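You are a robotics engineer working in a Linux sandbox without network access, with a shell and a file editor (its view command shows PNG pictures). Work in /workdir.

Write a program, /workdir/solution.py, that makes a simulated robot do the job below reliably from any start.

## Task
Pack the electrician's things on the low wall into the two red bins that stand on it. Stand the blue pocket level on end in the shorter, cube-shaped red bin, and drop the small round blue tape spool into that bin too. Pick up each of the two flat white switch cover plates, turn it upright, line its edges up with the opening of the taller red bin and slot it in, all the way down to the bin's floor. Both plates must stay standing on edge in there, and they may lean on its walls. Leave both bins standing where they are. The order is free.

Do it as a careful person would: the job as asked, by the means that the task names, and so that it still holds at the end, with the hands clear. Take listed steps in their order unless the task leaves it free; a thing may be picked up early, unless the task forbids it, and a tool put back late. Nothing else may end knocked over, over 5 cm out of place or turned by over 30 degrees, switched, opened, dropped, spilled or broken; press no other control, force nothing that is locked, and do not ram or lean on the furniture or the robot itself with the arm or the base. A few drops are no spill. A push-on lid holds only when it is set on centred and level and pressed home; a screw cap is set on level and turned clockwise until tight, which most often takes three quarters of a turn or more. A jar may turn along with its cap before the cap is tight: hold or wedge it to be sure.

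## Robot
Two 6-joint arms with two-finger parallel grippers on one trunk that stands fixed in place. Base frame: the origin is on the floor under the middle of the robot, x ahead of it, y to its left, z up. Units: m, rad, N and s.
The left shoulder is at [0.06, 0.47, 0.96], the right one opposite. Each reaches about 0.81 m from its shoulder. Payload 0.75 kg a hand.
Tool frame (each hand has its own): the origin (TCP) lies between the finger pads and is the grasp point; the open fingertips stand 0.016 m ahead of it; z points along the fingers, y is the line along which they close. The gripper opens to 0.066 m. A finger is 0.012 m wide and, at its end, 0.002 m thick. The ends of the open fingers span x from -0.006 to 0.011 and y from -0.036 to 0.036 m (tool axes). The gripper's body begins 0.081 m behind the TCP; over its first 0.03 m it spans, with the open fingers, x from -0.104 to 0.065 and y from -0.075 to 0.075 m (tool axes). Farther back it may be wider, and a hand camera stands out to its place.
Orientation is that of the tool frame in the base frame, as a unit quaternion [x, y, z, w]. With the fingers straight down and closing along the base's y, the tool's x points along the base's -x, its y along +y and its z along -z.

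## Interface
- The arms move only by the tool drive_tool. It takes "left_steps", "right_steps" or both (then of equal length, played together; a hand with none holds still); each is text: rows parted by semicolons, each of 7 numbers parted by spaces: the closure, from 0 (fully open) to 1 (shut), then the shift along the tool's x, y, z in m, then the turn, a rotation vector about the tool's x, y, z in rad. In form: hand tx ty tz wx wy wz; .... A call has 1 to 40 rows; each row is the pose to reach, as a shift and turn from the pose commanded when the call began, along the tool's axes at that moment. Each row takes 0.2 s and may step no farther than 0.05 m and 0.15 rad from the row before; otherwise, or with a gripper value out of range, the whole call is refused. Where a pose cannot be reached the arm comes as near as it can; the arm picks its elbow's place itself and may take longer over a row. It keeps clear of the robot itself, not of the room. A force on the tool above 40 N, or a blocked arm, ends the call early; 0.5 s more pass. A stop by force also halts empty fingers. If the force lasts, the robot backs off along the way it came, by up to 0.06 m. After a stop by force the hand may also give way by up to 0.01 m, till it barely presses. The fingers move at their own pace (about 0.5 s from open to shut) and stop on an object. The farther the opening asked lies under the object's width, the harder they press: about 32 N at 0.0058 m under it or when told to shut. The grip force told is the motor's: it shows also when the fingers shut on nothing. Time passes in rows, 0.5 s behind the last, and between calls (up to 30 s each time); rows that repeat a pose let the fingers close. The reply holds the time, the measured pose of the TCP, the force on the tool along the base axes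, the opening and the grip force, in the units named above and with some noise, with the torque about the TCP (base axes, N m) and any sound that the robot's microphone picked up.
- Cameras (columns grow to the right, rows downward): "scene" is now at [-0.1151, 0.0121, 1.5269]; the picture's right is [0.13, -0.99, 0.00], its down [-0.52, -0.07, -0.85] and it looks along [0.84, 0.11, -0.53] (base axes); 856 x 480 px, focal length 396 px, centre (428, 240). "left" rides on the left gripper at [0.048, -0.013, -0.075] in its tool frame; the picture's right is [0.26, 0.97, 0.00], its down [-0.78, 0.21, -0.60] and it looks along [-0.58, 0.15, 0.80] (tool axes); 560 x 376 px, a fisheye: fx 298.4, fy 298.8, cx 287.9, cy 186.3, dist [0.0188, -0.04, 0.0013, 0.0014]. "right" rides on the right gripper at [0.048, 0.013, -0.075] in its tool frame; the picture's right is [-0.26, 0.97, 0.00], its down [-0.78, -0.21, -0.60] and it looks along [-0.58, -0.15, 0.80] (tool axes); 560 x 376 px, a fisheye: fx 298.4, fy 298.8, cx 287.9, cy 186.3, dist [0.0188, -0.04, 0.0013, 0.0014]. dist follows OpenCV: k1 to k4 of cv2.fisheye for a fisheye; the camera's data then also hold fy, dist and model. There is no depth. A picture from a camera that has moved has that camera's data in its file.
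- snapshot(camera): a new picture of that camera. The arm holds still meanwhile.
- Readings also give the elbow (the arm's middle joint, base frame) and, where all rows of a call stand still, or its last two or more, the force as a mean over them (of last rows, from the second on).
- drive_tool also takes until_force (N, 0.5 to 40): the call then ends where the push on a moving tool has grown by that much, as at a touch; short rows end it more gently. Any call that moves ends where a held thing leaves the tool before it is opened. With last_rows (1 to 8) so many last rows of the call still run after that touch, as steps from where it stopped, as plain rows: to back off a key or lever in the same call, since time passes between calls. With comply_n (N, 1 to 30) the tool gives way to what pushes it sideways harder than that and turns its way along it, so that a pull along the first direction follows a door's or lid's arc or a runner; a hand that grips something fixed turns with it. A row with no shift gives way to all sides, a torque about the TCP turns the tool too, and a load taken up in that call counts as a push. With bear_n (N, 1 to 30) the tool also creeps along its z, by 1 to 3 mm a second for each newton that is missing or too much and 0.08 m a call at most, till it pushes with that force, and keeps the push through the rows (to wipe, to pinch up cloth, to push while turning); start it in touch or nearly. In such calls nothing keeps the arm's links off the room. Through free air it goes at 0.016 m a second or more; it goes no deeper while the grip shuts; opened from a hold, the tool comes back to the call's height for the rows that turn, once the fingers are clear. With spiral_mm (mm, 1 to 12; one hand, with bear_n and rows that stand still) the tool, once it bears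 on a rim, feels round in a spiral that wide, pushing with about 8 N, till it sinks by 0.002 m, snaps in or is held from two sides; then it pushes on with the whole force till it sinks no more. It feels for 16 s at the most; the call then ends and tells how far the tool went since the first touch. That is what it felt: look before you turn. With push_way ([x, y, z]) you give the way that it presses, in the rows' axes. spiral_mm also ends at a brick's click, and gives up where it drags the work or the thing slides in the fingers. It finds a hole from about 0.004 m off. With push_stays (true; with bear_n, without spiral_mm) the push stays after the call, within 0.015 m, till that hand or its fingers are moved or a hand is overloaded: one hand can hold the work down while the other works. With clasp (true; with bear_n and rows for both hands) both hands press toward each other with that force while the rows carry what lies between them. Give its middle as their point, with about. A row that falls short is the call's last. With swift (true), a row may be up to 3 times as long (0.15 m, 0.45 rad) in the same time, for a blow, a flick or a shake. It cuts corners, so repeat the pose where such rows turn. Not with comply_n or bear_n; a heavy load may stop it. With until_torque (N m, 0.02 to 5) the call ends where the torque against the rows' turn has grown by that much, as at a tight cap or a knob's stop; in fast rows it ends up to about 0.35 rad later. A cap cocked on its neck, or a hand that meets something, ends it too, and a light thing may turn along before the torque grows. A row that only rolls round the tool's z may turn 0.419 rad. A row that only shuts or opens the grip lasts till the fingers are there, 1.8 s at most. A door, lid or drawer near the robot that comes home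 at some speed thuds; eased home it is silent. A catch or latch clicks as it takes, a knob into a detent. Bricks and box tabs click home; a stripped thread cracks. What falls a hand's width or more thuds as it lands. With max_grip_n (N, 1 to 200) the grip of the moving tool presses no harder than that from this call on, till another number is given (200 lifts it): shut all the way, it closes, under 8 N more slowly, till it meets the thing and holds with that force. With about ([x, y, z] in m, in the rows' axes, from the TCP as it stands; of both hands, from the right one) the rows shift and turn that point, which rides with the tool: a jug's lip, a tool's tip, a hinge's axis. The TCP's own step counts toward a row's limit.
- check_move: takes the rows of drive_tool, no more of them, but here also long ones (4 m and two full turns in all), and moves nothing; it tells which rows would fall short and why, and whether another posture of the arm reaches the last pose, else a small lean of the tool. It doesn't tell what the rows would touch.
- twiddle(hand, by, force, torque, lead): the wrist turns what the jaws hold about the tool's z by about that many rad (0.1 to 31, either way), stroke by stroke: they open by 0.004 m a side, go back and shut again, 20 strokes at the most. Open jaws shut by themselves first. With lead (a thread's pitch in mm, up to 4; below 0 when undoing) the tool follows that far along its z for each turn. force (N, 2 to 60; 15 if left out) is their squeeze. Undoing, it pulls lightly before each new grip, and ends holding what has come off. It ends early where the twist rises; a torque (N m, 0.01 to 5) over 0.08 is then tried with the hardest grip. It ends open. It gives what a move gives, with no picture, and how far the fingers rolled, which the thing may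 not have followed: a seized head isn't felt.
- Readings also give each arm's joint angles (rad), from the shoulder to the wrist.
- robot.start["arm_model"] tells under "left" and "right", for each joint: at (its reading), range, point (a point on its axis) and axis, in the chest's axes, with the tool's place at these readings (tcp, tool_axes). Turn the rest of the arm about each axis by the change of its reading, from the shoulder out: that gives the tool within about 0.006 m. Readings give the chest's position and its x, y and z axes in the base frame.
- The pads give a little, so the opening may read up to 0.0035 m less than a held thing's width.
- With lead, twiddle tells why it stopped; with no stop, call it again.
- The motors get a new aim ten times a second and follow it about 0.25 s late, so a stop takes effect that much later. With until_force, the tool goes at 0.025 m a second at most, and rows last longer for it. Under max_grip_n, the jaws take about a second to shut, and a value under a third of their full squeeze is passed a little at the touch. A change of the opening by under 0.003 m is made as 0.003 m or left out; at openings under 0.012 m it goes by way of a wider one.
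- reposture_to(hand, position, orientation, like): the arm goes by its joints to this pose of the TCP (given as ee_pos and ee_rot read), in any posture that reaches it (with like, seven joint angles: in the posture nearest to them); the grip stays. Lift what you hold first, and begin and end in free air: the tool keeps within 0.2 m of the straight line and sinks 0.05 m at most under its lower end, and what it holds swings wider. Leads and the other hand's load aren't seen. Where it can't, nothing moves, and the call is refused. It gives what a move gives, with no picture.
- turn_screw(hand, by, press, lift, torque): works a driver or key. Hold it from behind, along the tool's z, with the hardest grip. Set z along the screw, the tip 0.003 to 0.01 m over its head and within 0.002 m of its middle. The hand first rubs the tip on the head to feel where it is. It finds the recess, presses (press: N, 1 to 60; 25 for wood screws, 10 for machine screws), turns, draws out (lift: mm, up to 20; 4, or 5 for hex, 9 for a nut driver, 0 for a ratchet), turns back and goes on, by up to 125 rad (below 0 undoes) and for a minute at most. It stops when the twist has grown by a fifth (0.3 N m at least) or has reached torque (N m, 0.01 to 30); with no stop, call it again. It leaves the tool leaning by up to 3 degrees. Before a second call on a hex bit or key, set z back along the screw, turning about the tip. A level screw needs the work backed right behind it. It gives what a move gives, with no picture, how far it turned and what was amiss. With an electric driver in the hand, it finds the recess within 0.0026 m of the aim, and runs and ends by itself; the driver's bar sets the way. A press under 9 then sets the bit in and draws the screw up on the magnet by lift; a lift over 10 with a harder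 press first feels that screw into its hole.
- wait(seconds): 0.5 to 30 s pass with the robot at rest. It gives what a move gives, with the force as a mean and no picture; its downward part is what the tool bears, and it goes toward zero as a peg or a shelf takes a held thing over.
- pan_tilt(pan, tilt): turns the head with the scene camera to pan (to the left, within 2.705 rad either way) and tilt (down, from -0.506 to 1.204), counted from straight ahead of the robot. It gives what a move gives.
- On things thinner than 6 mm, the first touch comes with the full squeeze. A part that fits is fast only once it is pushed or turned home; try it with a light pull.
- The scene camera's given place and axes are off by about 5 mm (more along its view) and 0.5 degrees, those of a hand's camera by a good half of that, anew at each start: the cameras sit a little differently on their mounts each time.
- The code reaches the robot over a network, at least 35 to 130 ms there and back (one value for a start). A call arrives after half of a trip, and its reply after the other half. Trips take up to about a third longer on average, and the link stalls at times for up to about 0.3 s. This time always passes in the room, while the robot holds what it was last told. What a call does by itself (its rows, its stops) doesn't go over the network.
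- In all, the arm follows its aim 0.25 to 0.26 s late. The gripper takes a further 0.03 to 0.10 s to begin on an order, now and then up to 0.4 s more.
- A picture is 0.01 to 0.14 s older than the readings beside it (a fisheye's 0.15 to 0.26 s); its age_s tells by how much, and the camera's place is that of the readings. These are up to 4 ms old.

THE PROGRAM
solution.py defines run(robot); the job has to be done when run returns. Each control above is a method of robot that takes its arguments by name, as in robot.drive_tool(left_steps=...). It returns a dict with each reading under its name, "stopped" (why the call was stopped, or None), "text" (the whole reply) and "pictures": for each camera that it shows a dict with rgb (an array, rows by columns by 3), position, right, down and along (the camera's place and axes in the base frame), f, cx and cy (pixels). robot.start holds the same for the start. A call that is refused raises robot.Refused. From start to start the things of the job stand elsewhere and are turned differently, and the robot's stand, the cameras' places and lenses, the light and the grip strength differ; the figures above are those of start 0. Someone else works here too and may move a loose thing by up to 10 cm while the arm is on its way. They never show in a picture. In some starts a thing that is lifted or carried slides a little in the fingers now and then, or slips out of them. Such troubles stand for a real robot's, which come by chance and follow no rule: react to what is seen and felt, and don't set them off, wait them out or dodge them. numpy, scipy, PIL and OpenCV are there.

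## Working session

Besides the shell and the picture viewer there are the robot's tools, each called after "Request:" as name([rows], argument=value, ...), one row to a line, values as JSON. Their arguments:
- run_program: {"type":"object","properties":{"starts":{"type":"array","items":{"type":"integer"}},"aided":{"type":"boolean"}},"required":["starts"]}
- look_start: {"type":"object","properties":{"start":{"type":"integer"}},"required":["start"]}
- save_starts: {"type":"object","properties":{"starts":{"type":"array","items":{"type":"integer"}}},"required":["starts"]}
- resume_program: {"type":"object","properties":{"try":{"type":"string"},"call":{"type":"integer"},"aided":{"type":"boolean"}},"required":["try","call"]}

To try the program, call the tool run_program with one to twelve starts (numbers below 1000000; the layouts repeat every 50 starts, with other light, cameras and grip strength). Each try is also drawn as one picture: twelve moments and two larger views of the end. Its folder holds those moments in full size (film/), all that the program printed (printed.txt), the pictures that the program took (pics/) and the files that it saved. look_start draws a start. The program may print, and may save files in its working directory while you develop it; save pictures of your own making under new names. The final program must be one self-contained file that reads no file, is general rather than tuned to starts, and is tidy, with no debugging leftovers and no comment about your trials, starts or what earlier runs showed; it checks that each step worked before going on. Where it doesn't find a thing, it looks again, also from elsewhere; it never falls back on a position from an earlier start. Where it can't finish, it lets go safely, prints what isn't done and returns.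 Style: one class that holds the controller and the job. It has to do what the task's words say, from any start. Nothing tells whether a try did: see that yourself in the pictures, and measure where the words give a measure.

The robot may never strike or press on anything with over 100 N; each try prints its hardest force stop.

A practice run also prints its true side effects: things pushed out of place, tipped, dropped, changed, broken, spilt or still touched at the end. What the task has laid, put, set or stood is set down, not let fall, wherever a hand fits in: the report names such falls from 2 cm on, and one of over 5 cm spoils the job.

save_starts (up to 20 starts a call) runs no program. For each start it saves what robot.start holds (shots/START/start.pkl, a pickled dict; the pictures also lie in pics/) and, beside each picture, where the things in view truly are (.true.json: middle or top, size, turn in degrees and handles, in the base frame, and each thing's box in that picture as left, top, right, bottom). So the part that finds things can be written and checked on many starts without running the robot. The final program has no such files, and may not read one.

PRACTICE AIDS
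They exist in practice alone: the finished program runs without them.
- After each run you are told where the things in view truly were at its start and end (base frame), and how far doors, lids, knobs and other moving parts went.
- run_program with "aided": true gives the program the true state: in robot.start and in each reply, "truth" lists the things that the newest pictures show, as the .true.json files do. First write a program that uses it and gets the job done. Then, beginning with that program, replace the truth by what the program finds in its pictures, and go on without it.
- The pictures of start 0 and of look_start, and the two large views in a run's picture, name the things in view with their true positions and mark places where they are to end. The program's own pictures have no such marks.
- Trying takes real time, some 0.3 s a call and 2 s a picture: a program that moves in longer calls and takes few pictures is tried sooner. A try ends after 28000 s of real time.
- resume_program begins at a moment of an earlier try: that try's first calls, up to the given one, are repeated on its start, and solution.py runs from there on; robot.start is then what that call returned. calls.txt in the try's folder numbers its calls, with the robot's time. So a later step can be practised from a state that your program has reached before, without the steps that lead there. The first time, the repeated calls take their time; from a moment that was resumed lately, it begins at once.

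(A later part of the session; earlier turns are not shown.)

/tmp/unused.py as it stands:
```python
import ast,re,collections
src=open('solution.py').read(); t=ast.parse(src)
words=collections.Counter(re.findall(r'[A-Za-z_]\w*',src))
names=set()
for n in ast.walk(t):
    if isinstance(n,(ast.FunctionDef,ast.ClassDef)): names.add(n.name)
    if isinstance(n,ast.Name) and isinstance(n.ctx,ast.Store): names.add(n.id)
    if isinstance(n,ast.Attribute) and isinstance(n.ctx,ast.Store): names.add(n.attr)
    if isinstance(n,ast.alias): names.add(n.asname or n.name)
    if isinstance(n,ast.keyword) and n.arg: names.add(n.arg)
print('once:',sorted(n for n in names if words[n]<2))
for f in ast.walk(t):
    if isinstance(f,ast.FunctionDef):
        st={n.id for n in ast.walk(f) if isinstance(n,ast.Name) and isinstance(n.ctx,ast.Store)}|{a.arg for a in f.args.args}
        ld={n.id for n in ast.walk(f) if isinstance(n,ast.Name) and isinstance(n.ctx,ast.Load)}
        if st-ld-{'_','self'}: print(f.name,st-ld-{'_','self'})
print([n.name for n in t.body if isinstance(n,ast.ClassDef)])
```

Request:
run_program(starts=[48,148,86,105,115,128,29,90], aided=true)

```text
start 48: the program ran to its end; ended at 338 s after 272 calls; force stops 0; side effects: none; picture: runs/047_start48/film.png
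truly, at the start (base frame, m): pocket level middle [0.591, 0.341, 0.883], turned -67.0 degrees; thread tape spool middle [0.595, 0.134, 0.878], turned 134.0 degrees; switch cover plate middle [0.577, -0.222, 0.875], turned -11.0 degrees; tall parts bin top [0.56, 0.02, 0.876], turned 162.0 degrees; switch cover plate middle [0.56, -0.347, 0.875], turned -90.0 degrees; bottle cap middle [0.575, -0.59, 1.162], turned -90.0 degrees; steel water bottle middle [0.575, -0.59, 0.997], turned -90.0 degrees; sealed wire nut pack middle [0.564, -0.476, 0.906], turned -100.0 degrees; tall parts bin middle [0.56, 0.02, 0.939], turned 162.0 degrees
truly, at the end (base frame, m): pocket level middle [0.59, 0.547, 0.961], turned -126.0 degrees; parts bin top [0.571, 0.52, 0.876], turned -90.0 degrees; thread tape spool middle [0.559, 0.51, 0.882], turned -129.0 degrees; switch cover plate middle [0.579, 0.014, 0.929], turned 161.0 degrees; switch cover plate middle [0.547, 0.024, 0.933], turned 168.0 degrees; bottle cap middle [0.575, -0.59, 1.162], turned -90.0 degrees; steel water bottle middle [0.575, -0.59, 0.997], turned -90.0 degrees; parts bin middle [0.571, 0.52, 0.919], turned -90.0 degrees; sealed wire nut pack middle [0.564, -0.476, 0.906], turned -100.0 degrees; shed door key middle [0.531, 0.719, 0.873], turned to -0.0 degrees (shut -22.0, open 22.0); key bunch middle [0.57, 0.657, 0.879], turned -90.0 degrees; brad box middle [0.575, -0.782, 0.939], turned -62.0 degrees; pin nail box middle [0.585, -0.7, 0.881], turned 10.0 degrees
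truly, parts that move: shed door key turns from -22 (shut) to 22 (open) degrees: -0 at the start, -0 to -0 on the way, -0 at the end; front door key turns from -22 (shut) to 22 (open) degrees: 0 at the start, 0 to 0 on the way, 0 at the end; side door key turns from -22 (shut) to 22 (open) degrees: 0 at the start, 0 to 0 on the way, 0 at the end
calls 272 pictures 57 real 377 s sim 337.8

start 148: the program ran to its end; ended at 390 s after 311 calls; force stops 0; side effects: none; picture: runs/047_start148/film.png
truly, at the start (base frame, m): pocket level middle [0.591, 0.341, 0.883], turned -67.0 degrees; thread tape spool middle [0.595, 0.134, 0.878], turned 134.0 degrees; switch cover plate middle [0.577, -0.222, 0.875], turned -11.0 degrees; tall parts bin top [0.56, 0.02, 0.876], turned 162.0 degrees; switch cover plate middle [0.56, -0.347, 0.875], turned -90.0 degrees; bottle cap middle [0.575, -0.59, 1.162], turned -90.0 degrees; steel water bottle middle [0.575, -0.59, 0.997], turned -90.0 degrees; sealed wire nut pack middle [0.564, -0.476, 0.906], turned -100.0 degrees; tall parts bin middle [0.56, 0.02, 0.939], turned 162.0 degrees
truly, at the end (base frame, m): pocket level middle [0.591, 0.545, 0.961], turned -131.0 degrees; parts bin top [0.57, 0.52, 0.876], turned -90.0 degrees; thread tape spool middle [0.559, 0.505, 0.882], turned -119.0 degrees; switch cover plate middle [0.565, 0.018, 0.933], turned -82.0 degrees; switch cover plate middle [0.555, 0.021, 0.933], turned -9.0 degrees; bottle cap middle [0.575, -0.59, 1.162], turned -90.0 degrees; steel water bottle middle [0.575, -0.59, 0.997], turned -90.0 degrees; parts bin middle [0.57, 0.52, 0.919], turned -90.0 degrees; sealed wire nut pack middle [0.564, -0.476, 0.906],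 turned -100.0 degrees; shed door key middle [0.531, 0.719, 0.873], turned to -0.0 degrees (shut -22.0, open 22.0); key bunch middle [0.57, 0.657, 0.879], turned -90.0 degrees; brad box middle [0.575, -0.782, 0.939], turned -62.0 degrees; pin nail box middle [0.585, -0.7, 0.881], turned 10.0 degrees
truly, parts that move: shed door key turns from -22 (shut) to 22 (open) degrees: -0 at the start, -0 to -0 on the way, -0 at the end; front door key turns from -22 (shut) to 22 (open) degrees: 0 at the start, 0 to 0 on the way, 0 at the end; side door key turns from -22 (shut) to 22 (open) degrees: 0 at the start, 0 to 0 on the way, 0 at the end
Setback: the left arm was stopped: stopped in row 6 (left hand): the held thing left the tool; the commanded pose is now the measured one
calls 311 pictures 66 real 431 s sim 390.4

start 86: the program ran to its end; ended at 407 s after 347 calls; force stops 0; side effects: none; picture: runs/047_start86/film.png
truly, at the start (base frame, m): pocket level middle [0.566, 0.264, 0.883], turned -79.0 degrees; thread tape spool middle [0.577, 0.116, 0.878], turned -98.0 degrees; switch cover plate middle [0.574, -0.32, 0.875], turned -166.0 degrees; switch cover plate middle [0.56, -0.447, 0.875], turned -90.0 degrees; tall parts bin middle [0.577, -0.103, 0.939], turned 26.0 degrees; parts bin middle [0.583, 0.425, 0.919], turned 176.0 degrees
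truly, at the end (base frame, m): pocket level middle [0.607, 0.402, 0.961], turned 143.0 degrees; parts bin top [0.583, 0.425, 0.876], turned 176.0 degrees; thread tape spool middle [0.572, 0.44, 0.882], turned -110.0 degrees; switch cover plate middle [0.577, -0.102, 0.933], turned -70.0 degrees; tall parts bin top [0.579, -0.102, 0.876], turned 27.0 degrees; switch cover plate middle [0.582, -0.116, 0.933], turned -62.0 degrees; bottle cap middle [0.575, -0.691, 1.162], turned -90.0 degrees; steel water bottle middle [0.575, -0.691, 0.997], turned -90.0 degrees; sealed wire nut pack middle [0.564, -0.576, 0.906], turned -100.0 degrees; shed door key middle [0.531, 0.619, 0.873], turned to -0.0 degrees (shut -22.0, open 22.0); key bunch middle [0.57, 0.557, 0.879], turned -90.0 degrees; parts bin middle [0.583, 0.425, 0.919], turned 176.0 degrees; side door key middle [0.57, 0.639, 0.873], turned to 0.0 degrees (shut -22.0, open 22.0)
truly, parts that move: shed door key turns from -22 (shut) to 22 (open) degrees: -0 at the start, -0 to -0 on the way, -0 at the end; side door key turns from -22 (shut) to 22 (open) degrees: 0 at the start, 0 to 0 on the way, 0 at the end; front door key turns from -22 (shut) to 22 (open) degrees: 0 at the start, 0 to 0 on the way, 0 at the end
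Setback: the level isn't where it was
Setback: the level isn't where it was
calls 347 pictures 75 real 447 s sim 406.8

start 105: the program ran to its end; ended at 394 s after 332 calls; force stops 0; side effects: none; picture: runs/047_start105/film.png
truly, at the start (base frame, m): pocket level middle [0.57, 0.271, 0.883], turned -86.0 degrees; thread tape spool middle [0.562, 0.087, 0.878], turned 61.0 degrees; switch cover plate middle [0.576, -0.325, 0.875], turned 169.0 degrees; switch cover plate middle [0.56, -0.447, 0.875], turned -90.0 degrees; tall parts bin middle [0.571, -0.123, 0.939], turned -64.0 degrees; parts bin middle [0.57, 0.42, 0.919], turned -90.0 degrees
truly, at the end (base frame, m): pocket level middle [0.598, 0.395, 0.961], turned -31.0 degrees; parts bin top [0.57, 0.42, 0.876], turned -90.0 degrees; thread tape spool middle [0.557, 0.425, 0.882], turned 117.0 degrees; switch cover plate middle [0.572, -0.126, 0.933], turned 108.0 degrees; tall parts bin top [0.571, -0.123, 0.876], turned -65.0 degrees; switch cover plate middle [0.566, -0.114, 0.933], turned -45.0 degrees; bottle cap middle [0.575, -0.69, 1.162], turned -90.0 degrees; steel water bottle middle [0.575, -0.69, 0.997], turned -90.0 degrees; sealed wire nut pack middle [0.564, -0.576, 0.906], turned -100.0 degrees; shed door key middle [0.531, 0.619, 0.873], turned to -0.0 degrees (shut -22.0, open 22.0); parts bin middle [0.57, 0.42, 0.919], turned -90.0 degrees; key bunch middle [0.57, 0.557, 0.879], turned -90.0 degrees; side door key middle [0.57, 0.639, 0.873], turned to 0.0 degrees (shut -22.0, open 22.0)
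truly, parts that move: shed door key turns from -22 (shut) to 22 (open) degrees: -0 at the start, -0 to -0 on the way, -0 at the end; side door key turns from -22 (shut) to 22 (open) degrees: 0 at the start, 0 to 0 on the way, 0 at the end; front door key turns from -22 (shut) to 22 (open) degrees: 0 at the start, 0 to 0 on the way, 0 at the end
calls 332 pictures 67 real 461 s sim 394.2

start 115: the program ran to its end; ended at 362 s after 299 calls; force stops 0; side effects: none; picture: runs/047_start115/film.png
truly, at the start (base frame, m): pocket level middle [0.572, 0.197, 0.883], turned -88.0 degrees; thread tape spool middle [0.596, 0.027, 0.878], turned -145.0 degrees; switch cover plate middle [0.557, -0.323, 0.875], turned -2.0 degrees; switch cover plate middle [0.56, -0.447, 0.875], turned -90.0 degrees; tall parts bin middle [0.589, -0.13, 0.939], turned -90.0 degrees
truly, at the end (base frame, m): pocket level middle [0.607, 0.345, 0.961], turned 144.0 degrees; parts bin top [0.588, 0.367, 0.876], turned 2.0 degrees; thread tape spool middle [0.576, 0.377, 0.882], turned -138.0 degrees; switch cover plate middle [0.588, -0.134, 0.933], turned 86.0 degrees; tall parts bin top [0.589, -0.131, 0.876], turned -90.0 degrees; switch cover plate middle [0.577, -0.133, 0.933], turned -172.0 degrees; bottle cap middle [0.575, -0.691, 1.162], turned -90.0 degrees; steel water bottle middle [0.575, -0.691, 0.997], turned -90.0 degrees; shed door key middle [0.531, 0.619, 0.873], turned to -0.0 degrees (shut -22.0, open 22.0); sealed wire nut pack middle [0.564, -0.576, 0.906], turned -100.0 degrees; key bunch middle [0.57, 0.557, 0.879], turned -90.0 degrees; side door key middle [0.57, 0.639, 0.873], turned to 0.0 degrees (shut -22.0, open 22.0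); parts bin middle [0.588, 0.367, 0.919], turned 2.0 degrees; front door key middle [0.609, 0.619, 0.873], turned to 0.0 degrees (shut -22.0, open 22.0)
truly, parts that move: shed door key turns from -22 (shut) to 22 (open) degrees: -0 at the start, -0 to -0 on the way, -0 at the end; side door key turns from -22 (shut) to 22 (open) degrees: 0 at the start, 0 to 0 on the way, 0 at the end; front door key turns from -22 (shut) to 22 (open) degrees: 0 at the start, 0 to 0 on the way, 0 at the end
calls 299 pictures 65 real 401 s sim 362.1

start 128: the program ran to its end; ended at 330 s after 263 calls; force stops 0; side effects: none; picture: runs/047_start128/film.png
truly, at the start (base frame, m): pocket level middle [0.568, 0.386, 0.883], turned -141.0 degrees; thread tape spool middle [0.583, 0.144, 0.878], turned 174.0 degrees; switch cover plate middle [0.578, -0.133, 0.875], turned -156.0 degrees; switch cover plate middle [0.571, -0.344, 0.875], turned 172.0 degrees; bottle cap middle [0.575, -0.59, 1.162], turned -90.0 degrees; steel water bottle middle [0.575, -0.59, 0.997], turned -90.0 degrees; sealed wire nut pack middle [0.564, -0.476, 0.906], turned -100.0 degrees; tall parts bin middle [0.586, 0.027, 0.939], turned -80.0 degrees; parts bin middle [0.585, 0.53, 0.919], turned 177.0 degrees
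truly, at the end (base frame, m): pocket level middle [0.612, 0.548, 0.961], turned 28.0 degrees; parts bin top [0.585, 0.53, 0.876], turned 177.0 degrees; thread tape spool middle [0.575, 0.529, 0.882], turned -123.0 degrees; switch cover plate middle [0.585, 0.027, 0.933], turned 92.0 degrees; bottle cap middle [0.575, -0.59, 1.162], turned -90.0 degrees; steel water bottle middle [0.575, -0.59, 0.997], turned -90.0 degrees; sealed wire nut pack middle [0.564, -0.476, 0.906], turned -100.0 degrees; parts bin middle [0.585, 0.53, 0.919], turned 177.0 degrees; shed door key middle [0.531, 0.719, 0.873], turned to -0.0 degrees (shut -22.0, open 22.0); key bunch middle [0.57, 0.657, 0.879], turned -90.0 degrees; brad box middle [0.575, -0.782, 0.939], turned -62.0 degrees; pin nail box middle [0.585, -0.7, 0.881], turned 10.0 degrees
truly, parts that move: shed door key turns from -22 (shut) to 22 (open) degrees: -0 at the start, -0 to -0 on the way, -0 at the end; front door key turns from -22 (shut) to 22 (open) degrees: 0 at the start, 0 to 0 on the way, 0 at the end; side door key turns from -22 (shut) to 22 (open) degrees: 0 at the start, 0 to 0 on the way, 0 at the end
calls 263 pictures 54 real 361 s sim 329.7

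start 29: the program ran to its end; ended at 549 s after 462 calls; force stops 0; side effects: none; picture: runs/047_start29/film.png
truly, at the start (base frame, m): pocket level middle [0.568, 0.273, 0.883], turned -133.0 degrees; thread tape spool middle [0.581, 0.12, 0.878], turned -47.0 degrees; switch cover plate middle [0.55, -0.28, 0.875], turned -90.0 degrees; switch cover plate middle [0.56, -0.397, 0.875], turned -90.0 degrees; tall parts bin middle [0.564, -0.014, 0.939], turned 134.0 degrees
truly, at the end (base frame, m): pocket level middle [0.592, 0.511, 0.961], turned 44.0 degrees; parts bin top [0.566, 0.488, 0.876], turned 84.0 degrees; thread tape spool middle [0.557, 0.479, 0.882], turned 18.0 degrees; switch cover plate middle [0.581, -0.026, 0.93], turned -47.0 degrees; switch cover plate middle [0.574, -0.019, 0.928], turned 133.0 degrees; bottle cap middle [0.575, -0.64, 1.162], turned -90.0 degrees; steel water bottle middle [0.575, -0.64, 0.997], turned -90.0 degrees; parts bin middle [0.566, 0.488, 0.919], turned 84.0 degrees; sealed wire nut pack middle [0.564, -0.526, 0.906], turned -100.0 degrees; shed door key middle [0.531, 0.669, 0.873], turned to -0.0 degrees (shut -22.0, open 22.0); key bunch middle [0.57, 0.607, 0.879], turned -90.0 degrees; side door key middle [0.57, 0.689, 0.873], turned to 0.0 degrees (shut -22.0, open 22.0)
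truly, parts that move: shed door key turns from -22 (shut) to 22 (open) degrees: -0 at the start, -0 to -0 on the way, -0 at the end; side door key turns from -22 (shut) to 22 (open) degrees: 0 at the start, 0 to 0 on the way, 0 at the end; front door key turns from -22 (shut) to 22 (open) degrees: 0 at the start, 0 to 0 on the way, 0 at the end
Setback: the spool isn't where it was
Setback: the right hand finds no way to reach the tall bin
Setback: the first plate has turned in the fingers
Setback: the first plate can't be slotted in as it is held
calls 462 pictures 104 real 590 s sim 549.2

start 90: the program ran to its end; ended at 337 s after 280 calls; force stops 0; side effects: none; picture: runs/047_start90/film.png
truly, at the start (base frame, m): pocket level middle [0.578, 0.257, 0.883], turned 69.0 degrees; thread tape spool middle [0.544, 0.09, 0.878], turned 106.0 degrees; switch cover plate middle [0.577, -0.282, 0.875], turned -171.0 degrees; switch cover plate middle [0.56, -0.397, 0.875], turned -90.0 degrees; bottle cap middle [0.575, -0.64, 1.162], turned -90.0 degrees; steel water bottle middle [0.575, -0.64, 0.997], turned -90.0 degrees; sealed wire nut pack middle [0.564, -0.526, 0.906], turned -100.0 degrees; shed door key middle [0.531, 0.669, 0.873], turned to -0.0 degrees (shut -22.0, open 22.0); side door key middle [0.57, 0.689, 0.873], turned to 0.0 degrees (shut -22.0, open 22.0); key bunch middle [0.57, 0.607, 0.879], turned -90.0 degrees
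truly, at the end (base frame, m): pocket level middle [0.609, 0.489, 0.961], turned -107.0 degrees; parts bin top [0.579, 0.474, 0.876], turned 70.0 degrees; thread tape spool middle [0.566, 0.466, 0.882], turned 177.0 degrees; switch cover plate middle [0.586, -0.005, 0.933], turned -68.0 degrees; tall parts bin top [0.582, -0.005, 0.876], turned -175.0 degrees; switch cover plate middle [0.586, -0.018, 0.933], turned -80.0 degrees; bottle cap middle [0.575, -0.64, 1.162], turned -90.0 degrees; steel water bottle middle [0.575, -0.64, 0.997], turned -90.0 degrees; sealed wire nut pack middle [0.564, -0.526, 0.906], turned -100.0 degrees; parts bin middle [0.579, 0.474, 0.919], turned 70.0 degrees; shed door key middle [0.531, 0.669, 0.873], turned to -0.0 degrees (shut -22.0, open 22.0); key bunch middle [0.57, 0.607, 0.879], turned -90.0 degrees; side door key middle [0.57, 0.689, 0.873], turned to 0.0 degrees (shut -22.0, open 22.0)
truly, parts that move: shed door key turns from -22 (shut) to 22 (open) degrees: -0 at the start, -0 to -0 on the way, -0 at the end; side door key turns from -22 (shut) to 22 (open) degrees: 0 at the start, 0 to 0 on the way, 0 at the end; front door key turns from -22 (shut) to 22 (open) degrees: 0 at the start, 0 to 0 on the way, 0 at the end
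calls 280 pictures 61 real 387 s sim 337.4
```

```bash
cd /workdir/dev; ls; cat build.sh; wc -l p*.py; ls ../runs | tail -20
```

```text
bak
build.sh
devtools.py
e1.py
e2.py
e3.py
e4.py
e5.py
ed.py
full.py
harness.py
last.py
lean2.py
lean3.py
lean4.py
lean5.py
lean6.py
lean7.py
lean8.py
lean9.py
lean_sim.py
lib.py
off.py
offbak.py
p1_base.py
p2_ctrl.py
p3_job.py
p4_exec.py
p4_old.py
p5_run.py
rebuild.py
rel.py
sheet.py
show.sh
sum.sh
t1.py
t10.py
t11.py
t12.py
t13.py
t13b.py
t14.py
t15.py
t16.py
t17.py
t18.py
t19.py
t2.py
t20.py
t21.py
t22.py
t23.py
t24.py
t25.py
t26.py
t27.py
t28.py
t29.py
t3.py
t30.py
t31.py
t32.py
t33.py
t34.py
t35.py
t36.py
t37.py
t38.py
t39.py
t4.py
t40.py
t41.py
t42.py
t42b.py
t43.py
t44.py
t45.py
t46.py
t47.py
t48.py
t49.py
t5.py
t50.py
t51.py
t52.py
t53.py
t54.py
t55.py
t56.py
t57.py
t58.py
t6.py
t60.py
t61.py
t62.py
t63.py
t7.py
t70.py
t71.py
t72.py
t73.py
t74.py
t75.py
t76.py
t77.py
t78.py
t79.py
t8.py
t80.py
t81.py
t82.py
t83.py
t84.py
t85.py
t86.py
t87.py
t9.py
track.py
vis.py
vv.py
x1.py
x2.py
x3.py
x4.py
x6.py
x7.py
#!/bin/bash
cd /workdir/dev
if [ "$1" = final ]; then cat p1_base.py p2_ctrl.py p3_job.py p4_exec.py p5_run.py > ../solution.py
else cat p1_base.py p2_ctrl.py p3_job.py p4_exec.py devtools.py harness.py $1 > ../solution.py; fi
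python3 -m py_compile ../solution.py && wc -l ../solution.py
   420 p1_base.py
   649 p2_ctrl.py
   372 p3_job.py
   606 p4_exec.py
   339 p4_old.py
     4 p5_run.py
  2390 total
045_start40
045_start41
045_start42
045_start43
045_start44
045_start45
045_start46
045_start47
045_start48
045_start49
046_start48
046_start98
047_start105
047_start115
047_start128
047_start148
047_start29
047_start48
047_start86
047_start90
```

```bash
cd /workdir/dev; cat sum.sh; cat last.py; N=12 ./sum.sh ../runs/047_start128 ../runs/047_start29 ../runs/047_start86
```

```text
#!/bin/bash
# slotting outcomes of runs
for d in "$@"; do echo "== $(basename $d)"; grep -E "TRUTH.*switch|SLOTTED|Setback|SHOWN|DISTRUST|RECONS|STOP|REFUSED|Trace|Error" $d/debug.txt | sed "s/'switch c', //g; s/('tall par'/(bin/; s/  */ /g" | uniq | head -${N:-14} | cut -c1-${W:-150}; done
import sys,glob,cv2,numpy as np,os
tiles=[]
for r in sys.argv[1:]:
    r,_,ns=r.partition(':')
    fs=sorted(glob.glob(f'/workdir/runs/{r}/pics/*_right.png'))
    sel=[f for f in fs if os.path.basename(f)[:3] in ns.split(',')] if ns else fs[-1:]
    for f in sel:
        im=cv2.imread(f); c=im[88:288,180:380]; c=cv2.resize(c,None,fx=2,fy=2,interpolation=cv2.INTER_CUBIC)
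        c=(255*(c/255.)**0.6).astype(np.uint8)
        cv2.putText(c,r[-7:]+' '+os.path.basename(f)[:3],(4,16),0,0.55,(0,255,0),1); tiles.append(c)
while len(tiles)%3: tiles.append(tiles[0]*0)
cv2.imwrite('/tmp/a.png',np.vstack([np.hstack(tiles[i:i+3]) for i in range(0,len(tiles),3)]))
== 047_start128
 RECONSIDER v26 first plate 0.59/0.40/83 True moved 3 mm 1°
 TRUTH v38 [((0.585, 0.027, 0.933), -77.0), (bin, (0.586, 0.027, 0.939), -80.0)]
 SLOTTED first plate planned [274. -3.] est [-0. -0. -6.] lean 0 true [ 0. 1. -6.]
 REFUSED 218 reposture_to it found no way there; nothing moved
 REFUSED 222 reposture_to it found no way there; nothing moved
 SHOWN v49 0.97/0.97/28
 TRUTH v54 [((0.585, 0.027, 0.933), 92.0), ((0.582, 0.041, 0.933), -78.0), (bin, (0.586, 0.027, 0.939), -80.0)]
 SLOTTED second plate planned [274. 12.] est [14. 0. -6.] lean 0 true [ 0. 1. -6.] [14. 1. -6.]
== 047_start29
 RECONSIDER v17 spool 0.00/0.00/130 False moved 0 mm 0°
Setback: the spool isn't where it was
 RECONSIDER v42 second plate 0.68/0.32/113 True moved 2 mm 0°
 RECONSIDER v46 second plate 0.73/0.11/113 True moved 3 mm 0°
 TRUTH v58 [((0.568, -0.015, 0.933), 127.0), (bin, (0.565, -0.013, 0.939), 134.0)]
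 SLOTTED second plate planned [263. -3.] est [-3. 0. -6.] lean 0 true [-4. -1. -6.]
 RECONSIDER v73 first plate 0.74/0.42/110 True moved 2 mm 0°
 REFUSED 334 reposture_to it found no way there; nothing moved
Setback: the right hand finds no way to reach the tall bin
 REFUSED 354 reposture_to it found no way there; nothing moved
 REFUSED 359 reposture_to it found no way there; nothing moved
 RECONSIDER v84 first plate 0.21/0.11/21 False moved 0 mm 0°
== 047_start86
 RECONSIDER v6 level 0.00/0.00/77 True moved 27 mm 1°
 RECONSIDER v8 level 0.80/0.41/131 False moved 0 mm 0°
Setback: the level isn't where it was
 DISTRUST left
 RECONSIDER v14 level 0.80/0.40/132 False moved 0 mm 0°
Setback: the level isn't where it was
 DISTRUST left
 TRUTH v51 [((0.576, -0.102, 0.933), -70.0), (bin, (0.577, -0.103, 0.939), 26.0)]
 SLOTTED second plate planned [-4. -3.] est [ 0. 2. -6.] lean 0 true [-0. 1. -6.]
 SHOWN v70 0.99/0.98/28
 TRUTH v75 [((0.577, -0.102, 0.933), -70.0), ((0.582, -0.116, 0.933), -62.0), (bin, (0.579, -0.102, 0.939), 27.0)]
 SLOTTED first plate planned [ -4. -10.] est [ -0. -12. -6.] lean 0 true [-2. 1. -6.] [ -3. -14. -6.]
```

```bash
cd /workdir/dev; ./build.sh final; cd ..; awk 'length>120' solution.py | wc -l; python3 /tmp/unused.py; sed -n 1,420p solution.py
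```

```text
2051 ../solution.py
0
once: ['__init__', 'max_grip_n', 'orientation', 'repeat', 'returnPoints']
['Setback', 'Packer']
"""Packs the level, the tape spool and both cover plates into the two red bins.

One Kalman filter holds the places of the things together with the errors of the cameras'
mounts and of the arms' joints. It is fed by fitting the things' outlines to the pictures.
Every grasp and path is chosen by a search over a model of the hands and the things.
"""
import itertools
import math
from contextlib import suppress
from functools import lru_cache, partial
from types import SimpleNamespace as Record

import cv2
import numpy as np
from scipy.ndimage import gaussian_filter1d
from scipy.spatial import ConvexHull
from scipy.spatial.transform import Rotation

HANDS = ("left", "right")
DEG = math.pi / 180
X, Y, Z = np.eye(3)
WALL_TOP, WALL_WIDTH = 0.872, 0.116
BIN_FLOOR, BIN_WALL = 0.004, 0.003
FULL_GAP, PLATE_GAP = 0.066, 0.013
FINGERTIP = np.array([0.003, 0.0, 0.016])
CAMERA = np.array([0.048, 0.0, -0.075])
HEAD_TURNS = ((0, 0.75), (0.35, 0.85), (-0.35, 0.85), (0, 0.6))
JOINT_ERRORS = np.array([1, 1, 1.3, 3, 2.5, 3]) * DEG
WOOD = np.array([100.0, 82.0, 63.0])


# ---------------------------------------------------------------- rigid motions

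def frame(position=(0, 0, 0), turn=(0, 0, 0)):
    """A pose from a position and a rotation vector."""
    pose = np.eye(4)
    pose[:3, :3] = cv2.Rodrigues(np.array(turn, float))[0]
    pose[:3, 3] = position
    return pose


def spin(axis, angle):
    return frame(turn=axis * angle)


def turn_of(pose):
    return Rotation.from_matrix(pose[:3, :3]).as_rotvec()


def inverse(pose):
    result = np.eye(4)
    result[:3, :3] = pose[:3, :3].T
    result[:3, 3] = -pose[:3, 3] @ pose[:3, :3]
    return result


def carried(pose, points):
    return points @ pose[:3, :3].T + pose[:3, 3]


def between(a, b, share):
    step = inverse(a) @ b
    return a @ frame(step[:3, 3] * share, turn_of(step) * share)


def apart(a, b):
    """Distance and angle between two poses."""
    cosine = (np.sum(a[:3, :3] * b[:3, :3]) - 1) / 2
    return np.linalg.norm(a[:3, 3] - b[:3, 3]), math.acos(max(-1.0, min(1.0, cosine)))


def subdivided(poses, step, turn):
    """The poses with others put between them, at most step and turn apart."""
    path = [poses[0]]
    for a, b in zip(poses, poses[1:]):
        distance, angle = apart(a, b)
        count = max(1, math.ceil(max(distance / step, angle / turn)))
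        path += [between(a, b, k / count) for k in range(1, count)] + [b]
    return path


def pointing(heading, tilt, roll=0.0):
    """Fingers tilted from straight down toward a heading; with no roll the camera is below."""
    return spin(Z, heading) @ spin(Y, math.pi - tilt) @ spin(Z, roll)


def hanging(heading):
    """A thing's long axis straight down, with its width toward a heading."""
    return spin(Z, heading - math.pi / 2) @ spin(Y, math.pi / 2)


def heading_of(vector):
    return math.atan2(vector[1], vector[0])


def slant_of(pose):
    """How far a thing's long axis is from upright."""
    return math.acos(min(1.0, abs(pose[2, 0])))


def other_hand(hand):
    return HANDS[hand == "left"]


def wrapped(angle, period=2 * math.pi):
    return (angle + period / 2) % period - period / 2


def unit(vectors):
    return vectors / (np.linalg.norm(vectors, axis=-1, keepdims=True) + 1e-12)


# ---------------------------------------------------------------- solids

def box(low, high):
    return np.array(list(itertools.product(*zip(low, high))), float)


def ring(length, width, radius, z, steps=4):
    """Points round a rectangle with rounded corners."""
    points = []
    for k, (sx, sy) in enumerate(((1, 1), (-1, 1), (-1, -1), (1, -1))):
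        for angle in np.linspace(k, k + 1, steps) * math.pi / 2:
            points.append([sx * (length / 2 - radius) + radius * math.cos(angle),
                           sy * (width / 2 - radius) + radius * math.sin(angle), z])
    return np.array(points)


def solid(corners, spacing=0.007):
    """A convex solid, as its faces' planes and points along its edges."""
    hull = ConvexHull(corners)
    planes = np.unique(hull.equations.round(6), axis=0)
    touches = np.abs(corners @ planes[:, :3].T + planes[:, 3]) < 1e-5
    points = [corners[hull.vertices]]
    for i, j in itertools.combinations(hull.vertices, 2):
        if np.sum(touches[i] & touches[j]) >= 2:
            count = int(np.linalg.norm(corners[i] - corners[j]) / spacing) + 2
            points.append(np.linspace(corners[i], corners[j], count)[1:-1])
    return Record(points=np.vstack(points), planes=planes, counts=[len(planes)])


def joined(solids):
    return Record(points=np.vstack([s.points for s in solids]),
                  planes=np.vstack([s.planes for s in solids]),
                  counts=[n for s in solids for n in s.counts])


def placed(body, pose):
    normals = body.planes[:, :3] @ pose[:3, :3].T
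    planes = np.column_stack([normals, body.planes[:, 3] - normals @ pose[:3, 3]])
    return Record(points=carried(pose, body.points), planes=planes, counts=body.counts)


def firsts(body):
    return np.cumsum([0] + body.counts[:-1])


def clearance(a, b, limit=0.06):
    """About the distance between two bodies, up to limit; below zero where they overlap."""
    least = limit
    for one, other in ((a, b), (b, a)):
        low, high = other.points.min(0) - limit, other.points.max(0) + limit
        near = one.points[np.all((one.points > low) & (one.points < high), axis=1)]
        if len(near):
            heights = other.planes[:, :3] @ near.T + other.planes[:, 3:]
            least = min(least, min(part.max(0).min() for part in np.split(heights, firsts(other)[1:])))
    return least


def room(body, poses, obstacles, needed=-1.0, limit=0.02):
    """The least clearance of a body over some poses; it stops looking once under needed."""
    least = limit
    for pose in poses:
        least = min(least, clearance(placed(body, pose), obstacles, limit))
        if least <= needed:
            break
    return least


def first_hit(body, origin, rays, swell=0.0):
    """How far each ray runs till it meets the body, grown by swell."""
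    height = (body.planes[:, :3] @ origin + body.planes[:, 3] - swell)[:, None]
    slope = body.planes[:, :3] @ rays.T + 1e-12
    run = -height / slope
    enters = np.maximum.reduceat(np.where(slope < 0, run, -np.inf), firsts(body))
    leaves = np.minimum.reduceat(np.where(slope > 0, run, np.inf), firsts(body))
    return np.where((enters < leaves) & (enters > 0), enters, np.inf).min(0)


def bin_model(length, width, height):
    low, high = -height / 2, height / 2
    skins = [np.vstack([ring(length - 0.017, width - 0.017, 0.006, low),
                        ring(length - 0.010, width - 0.010, 0.009, low + 0.0035),
                        ring(length, width, 0.009, high - 0.004)]),
             np.vstack([ring(length + 0.006, width + 0.006, 0.012, z) for z in (high - 0.004, high - 0.001)])]
    half = np.array([length, width]) / 2
    parts = [box([*(0.006 - half), low], [*(half - 0.006), low + BIN_FLOOR])]
    for axis, side in itertools.product((0, 1), (-1, 1)):
        corners = []
        for z, outer, inner in ((low, -0.005, -0.005 - BIN_WALL), (high, 0.003, -BIN_WALL)):
            for out, along in itertools.product((outer, inner), (-1, 1)):
                corner = [0, 0, z]
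                corner[axis] = side * (half[axis] + out)
                corner[1 - axis] = along * (half[1 - axis] + outer - 0.003)
                corners.append(corner)
        parts.append(np.array(corners))
    return Record(size=np.array([length, width, height]), colour="red", skins=skins,
                  hulls=[solid(skin) for skin in skins], body=joined([solid(part) for part in parts]))


def block_model(length, width, height, radius, colour, grips, squeezes=(200,), steps=2):
    """A thing to pack, with the range that the opening reads on it and the grip's forces in turn."""
    skin = np.vstack([ring(length, width, radius, z, steps) for z in (-height / 2, height / 2)])
    return Record(size=np.array([length, width, height]), colour=colour, grips=grips, squeezes=squeezes,
                  skins=[skin], body=solid(skin))


MODELS = {"tall bin": bin_model(0.098, 0.088, 0.135),
          "cube bin": bin_model(0.100, 0.100, 0.095),
          "level": block_model(0.1695, 0.0315, 0.0215, 0.001, "blue", (0.026, 0.036)),
          "level on its side": block_model(0.1695, 0.0215, 0.0315, 0.001, "blue", (0.016, 0.025)),
          "spool": block_model(0.052, 0.052, 0.013, 0.0259, "blue", (0.036, 0.045), (5, 20), 6),
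          "plate": block_model(0.114, 0.070, 0.0055, 0.0005, "pale", (0.002, 0.008))}

# Slices of a finger: z, x from and to, y from and to (counted from half the opening).
FINGER = ((0.016, -0.003, 0.009, 0.000, 0.002), (-0.030, -0.020, 0.020, 0.003, 0.023),
          (-0.050, -0.027, 0.026, 0.004, 0.026), (-0.075, -0.027, 0.026, 0.005, 0.026))
# The corners between which the hand's camera sees a finger's outline.
FINGER_OUTLINE = np.array([[0.0129, 0.0126, -0.008], [0.0079, 0.0025, 0.016], [0.0079, 0.0001, 0.016],
                           [-0.0017, 0.0, 0.016], [-0.0102, 0.0023, -0.008]])


@lru_cache(maxsize=None)
def fingers_model(millimetres):
    return joined([solid(np.array([[x, side * (millimetres / 2000 + y), z]
                                   for z, x0, x1, y0, y1 in FINGER for x in (x0, x1) for y in (y0, y1)]))
                   for side in (-1, 1)])


@lru_cache(maxsize=None)
def palm_model(hand):
    """The gripper behind its fingers: rail, motor, wrist, the block on its back, the camera."""
    y = -0.013 if hand == "left" else 0.013
    block = np.array([[x, side, z] for side in (-0.026, 0.026)
                      for x, z in ((-0.100, -0.093), (-0.114, -0.122), (-0.075, -0.139), (-0.060, -0.110))])
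    return joined([solid(part) for part in (
        box((-0.020, -0.076, -0.100), (0.017, 0.076, -0.074)),
        box((-0.041, -0.020, -0.140), (0.030, 0.020, -0.086)),
        box((-0.045, -0.045, -0.225), (0.045, 0.045, -0.135)), block,
        box((0.015, y - 0.013, -0.095), (0.065, y + 0.013, -0.072)))])


@lru_cache(maxsize=None)
def hand_model(hand, millimetres):
    return joined([fingers_model(millimetres), palm_model(hand)])


WALL = solid(box((0, -1, -WALL_TOP), (WALL_WIDTH, 1, 0)), 0.012)
LINK = solid(box((-0.04, -0.04, -0.03), (0.04, 0.04, 0.32)), 0.03)


# ---------------------------------------------------------------- pictures

def project(lens, camera, points):
    """Pixels of points in the base frame."""
    local = carried(inverse(camera), points)
    if lens.dist is None:
        return local[:, :2] / np.maximum(local[:, 2:], 1e-3) * lens.focal + lens.centre
    radius = np.hypot(local[:, 0], local[:, 1]) + 1e-12
    angle = np.arctan2(radius, local[:, 2])
    bent = angle * np.polyval([*lens.dist[::-1], 1], np.minimum(angle, 1.4) ** 2)
    return local[:, :2] * (bent / radius)[:, None] * lens.focal + lens.centre


def rays_of(lens, camera, pixels):
    """Directions of pixels in the base frame."""
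    flat = (pixels - lens.centre) / lens.focal
    if lens.dist is None:
        return unit(np.column_stack([flat, np.ones(len(flat))])) @ camera[:3, :3].T
    angle = bent = np.hypot(flat[:, 0], flat[:, 1]) + 1e-12
    for _ in range(8):
        angle = bent / np.polyval([*lens.dist[::-1], 1], angle ** 2)
    return np.column_stack([flat * (np.sin(angle) / bent)[:, None], np.cos(angle)]) @ camera[:3, :3].T


def sampled(image, pixels):
    return cv2.remap(image, pixels.astype(np.float32), None, cv2.INTER_LINEAR)


def ramp(value, low, high):
    return np.clip((value - low) / (high - low), 0, 1)


def tinge(colour, rgb):
    """How much of red or blue is left in pixels, also under a sheen."""
    return rgb @ np.array([1, -2, 1] if colour == "red" else [-1, 0, 1], np.float32) / (rgb.sum(-1) + 20)


def likeness(colour, rgb):
    """How much pixels look like a colour, from 0 to 1."""
    total = rgb.sum(-1) + 20
    if colour == "red":
        return ramp(np.minimum(tinge(colour, rgb), (rgb[..., 0] - rgb[..., 1]) / total), 0.08, 0.18)
    if colour == "blue":
        return ramp((rgb[..., 2] - rgb[..., 0]) / total, 0.07, 0.18)
    return ramp(np.abs(rgb[..., 0] - rgb[..., 2]) / total, 0.115, 0.07) * ramp(total, 170, 320)


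def silhouette(eye, corners, focal):
    """Points along the outline of a convex solid, and the outline's direction at each."""
    sights = corners - eye
    along = unit(sights.mean(0))
    across = unit(np.cross(along, [0.3, 0.9, 0.1]))
    flat = sights @ np.array([across, np.cross(along, across)]).T / np.maximum(sights @ along, 1e-3)[:, None]
    rim = corners[cv2.convexHull(flat.astype(np.float32), returnPoints=False)[:, 0]]
    edges = np.roll(rim, -1, 0) - rim
    middles = rim + edges / 2 - eye
    lengths = focal * np.linalg.norm(np.cross(edges, middles), axis=1) / np.sum(middles ** 2, 1) + 1e-6
    ends = np.cumsum(lengths)
    count = int(np.clip(ends[-1] / 3, 24, 160))
    runs = (np.arange(count) + 0.5) * ends[-1] / count
    k = np.searchsorted(ends, runs)
    return rim[k] + edges[k] * (1 - (ends[k] - runs) / lengths[k])[:, None], unit(edges[k])


def skins_in(view, model):
    """The solids that make up a thing's outline; from the head, only the spool's upper flange shows blue."""
    if model is MODELS["spool"] and view.camera == "scene":
        return [np.maximum(model.skins[0], [-1, -1, model.size[2] / 2 - 0.002])]
    return model.skins


def find_edges(view, pixels, normals, colour, reach):
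    """Where, along each outward normal, a patch of that colour ends, how plainly, and if there is light to tell."""
    offsets = np.arange(-reach - 4, reach + 4.01, 0.5)
    line = pixels[:, None] + normals[:, None] * offsets[:, None]
    tangents = (normals[:, ::-1] * [1, -1])[:, None]
    rgb = gaussian_filter1d(sum(sampled(view.image, line + k * tangents) for k in (-1, 0, 1)) / 3, 1.2, axis=1)
    free = sampled(view.free, line) > 0.99
    inside, outside, offsets = rgb[:, 4:-12], rgb[:, 12:-4], offsets[8:-8]
    step = np.linalg.norm(inside - outside, axis=-1) + 1e-6
    brighter = (outside - inside).sum(-1) / ((outside + inside).sum(-1) + 20)
    if colour == "wall":
        score = ramp(brighter, 0.05, 0.3) * ramp(outside.sum(-1), 280, 420)
    elif colour == "dark":
        score = ramp(brighter, 0.03, 0.45)
    elif colour == "pale":
        score = likeness(colour, inside) * ramp(step / (np.linalg.norm(inside, axis=-1) + 10), 0.04, 0.3)
        score *= np.where(brighter > 0, 0.6, 1)
    else:
        within, without = tinge(colour, inside), tinge(colour, outside)
        faint = ramp(within - without, 0.02, 0.08) * ramp(within, 0.0, 0.04) * ramp(without, 0.14, 0.07)
        score = np.maximum(likeness(colour, inside) - likeness(colour, outside), 0.5 * faint * ramp(step, 6, 16))
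    score = score * free[:, 2:-14] * free[:, 14:-2]
    fall, way = -np.gradient(rgb, axis=1), (inside - outside) / step[..., None]
    sharpness = np.clip((fall[:, 8:-8] * way).sum(-1) / step, 0, 0.3)
    best = np.argmax(score * (1 + 2 * sharpness) * np.exp(-0.5 * (offsets / reach) ** 2), axis=1)
    rows, around = np.arange(len(best)), np.arange(-4, 5)
    peak = (fall[rows[:, None], best[:, None] + 8 + around] * way[rows, best][:, None]).sum(-1)
    peak = np.maximum(peak - 0.4 * peak.max(1, keepdims=True), 0) + 1e-9
    lit = inside[:, len(offsets) // 2].sum(-1) > (150 if colour == "pale" else 60)
    lit |= outside[:, len(offsets) // 2].sum(-1) > 150
    return offsets[best] + peak @ around / 2 / peak.sum(1), score[rows, best], lit


def verdict(agreement, telling, leverage):
    """How well an outline's telling points agree with a picture: all of them, and those that fix the worse axis."""
    match = agreement[telling].mean() if telling.any() else 0.0
    weights = ramp(np.abs(leverage[telling]), 0.15, 0.5)
    return Record(match=match, shown=int(telling.sum()),
                  worst=((agreement[telling] @ weights + 4 * match) / (weights.sum(0) + 4)).min())


def blot_match(likely, outline, reach):
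    """Slides an outline over a map; gives the scores of the shifts, and the shifts."""
    corner = np.floor(outline.min(0)).astype(int) - 5
    size = np.ceil(outline.max(0)).astype(int) + 6 - corner
    inside = np.zeros(size[::-1], np.uint8)
    cv2.fillConvexPoly(inside, cv2.convexHull(np.round((outline - corner) * 16).astype(np.int32)), 1, shift=4)
    border = cv2.dilate(inside, np.ones((5, 5), np.uint8)) - inside
    kernel = (inside / inside.sum() - 0.7 * border / border.sum()).astype(np.float32)
    columns, rows = (np.arange(c - reach, c + s + reach) for c, s in zip(corner, size))
    patch = sampled(likely, np.dstack(np.meshgrid(columns, rows)))
    shifts = np.dstack(np.meshgrid(*[np.arange(-reach, reach + 1)] * 2)).reshape(-1, 2)
    return cv2.matchTemplate(patch, kernel, cv2.TM_CCORR).ravel(), shifts


def best_of(candidates, rate, enough, least):
    """The candidate whose clearance, counted up to enough, most outweighs its cost.

    Candidates are pairs of a cost (in metres of clearance) and a choice. rate gets a choice and
    the clearance that it needs to win; it gives a record with a clearance, or None.
    """
    best = None
    for cost, choice in sorted(candidates, key=lambda pair: pair[0]):
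        needed = max(least, best.score + cost) if best else least
        if needed >= enough:
            break
        rated = rate(choice, needed)
        if rated and rated.clearance > needed:
            rated.score = min(rated.clearance, enough) - cost - getattr(rated, "cost", 0)
            if not best or rated.score > best.score:
                best = rated
    return best


def choices(*options):
    """Every combination of options, each a mapping from a value to its cost, as candidates."""
    return [(sum(option[value] for option, value in zip(options, choice)), choice)
            for choice in itertools.product(*options)]


def costs(values, rate, best=0):
    return {value: rate * abs(value - best) for value in values}


class Setback(Exception):
    """A step didn't work; the scene has to be looked at afresh."""
```

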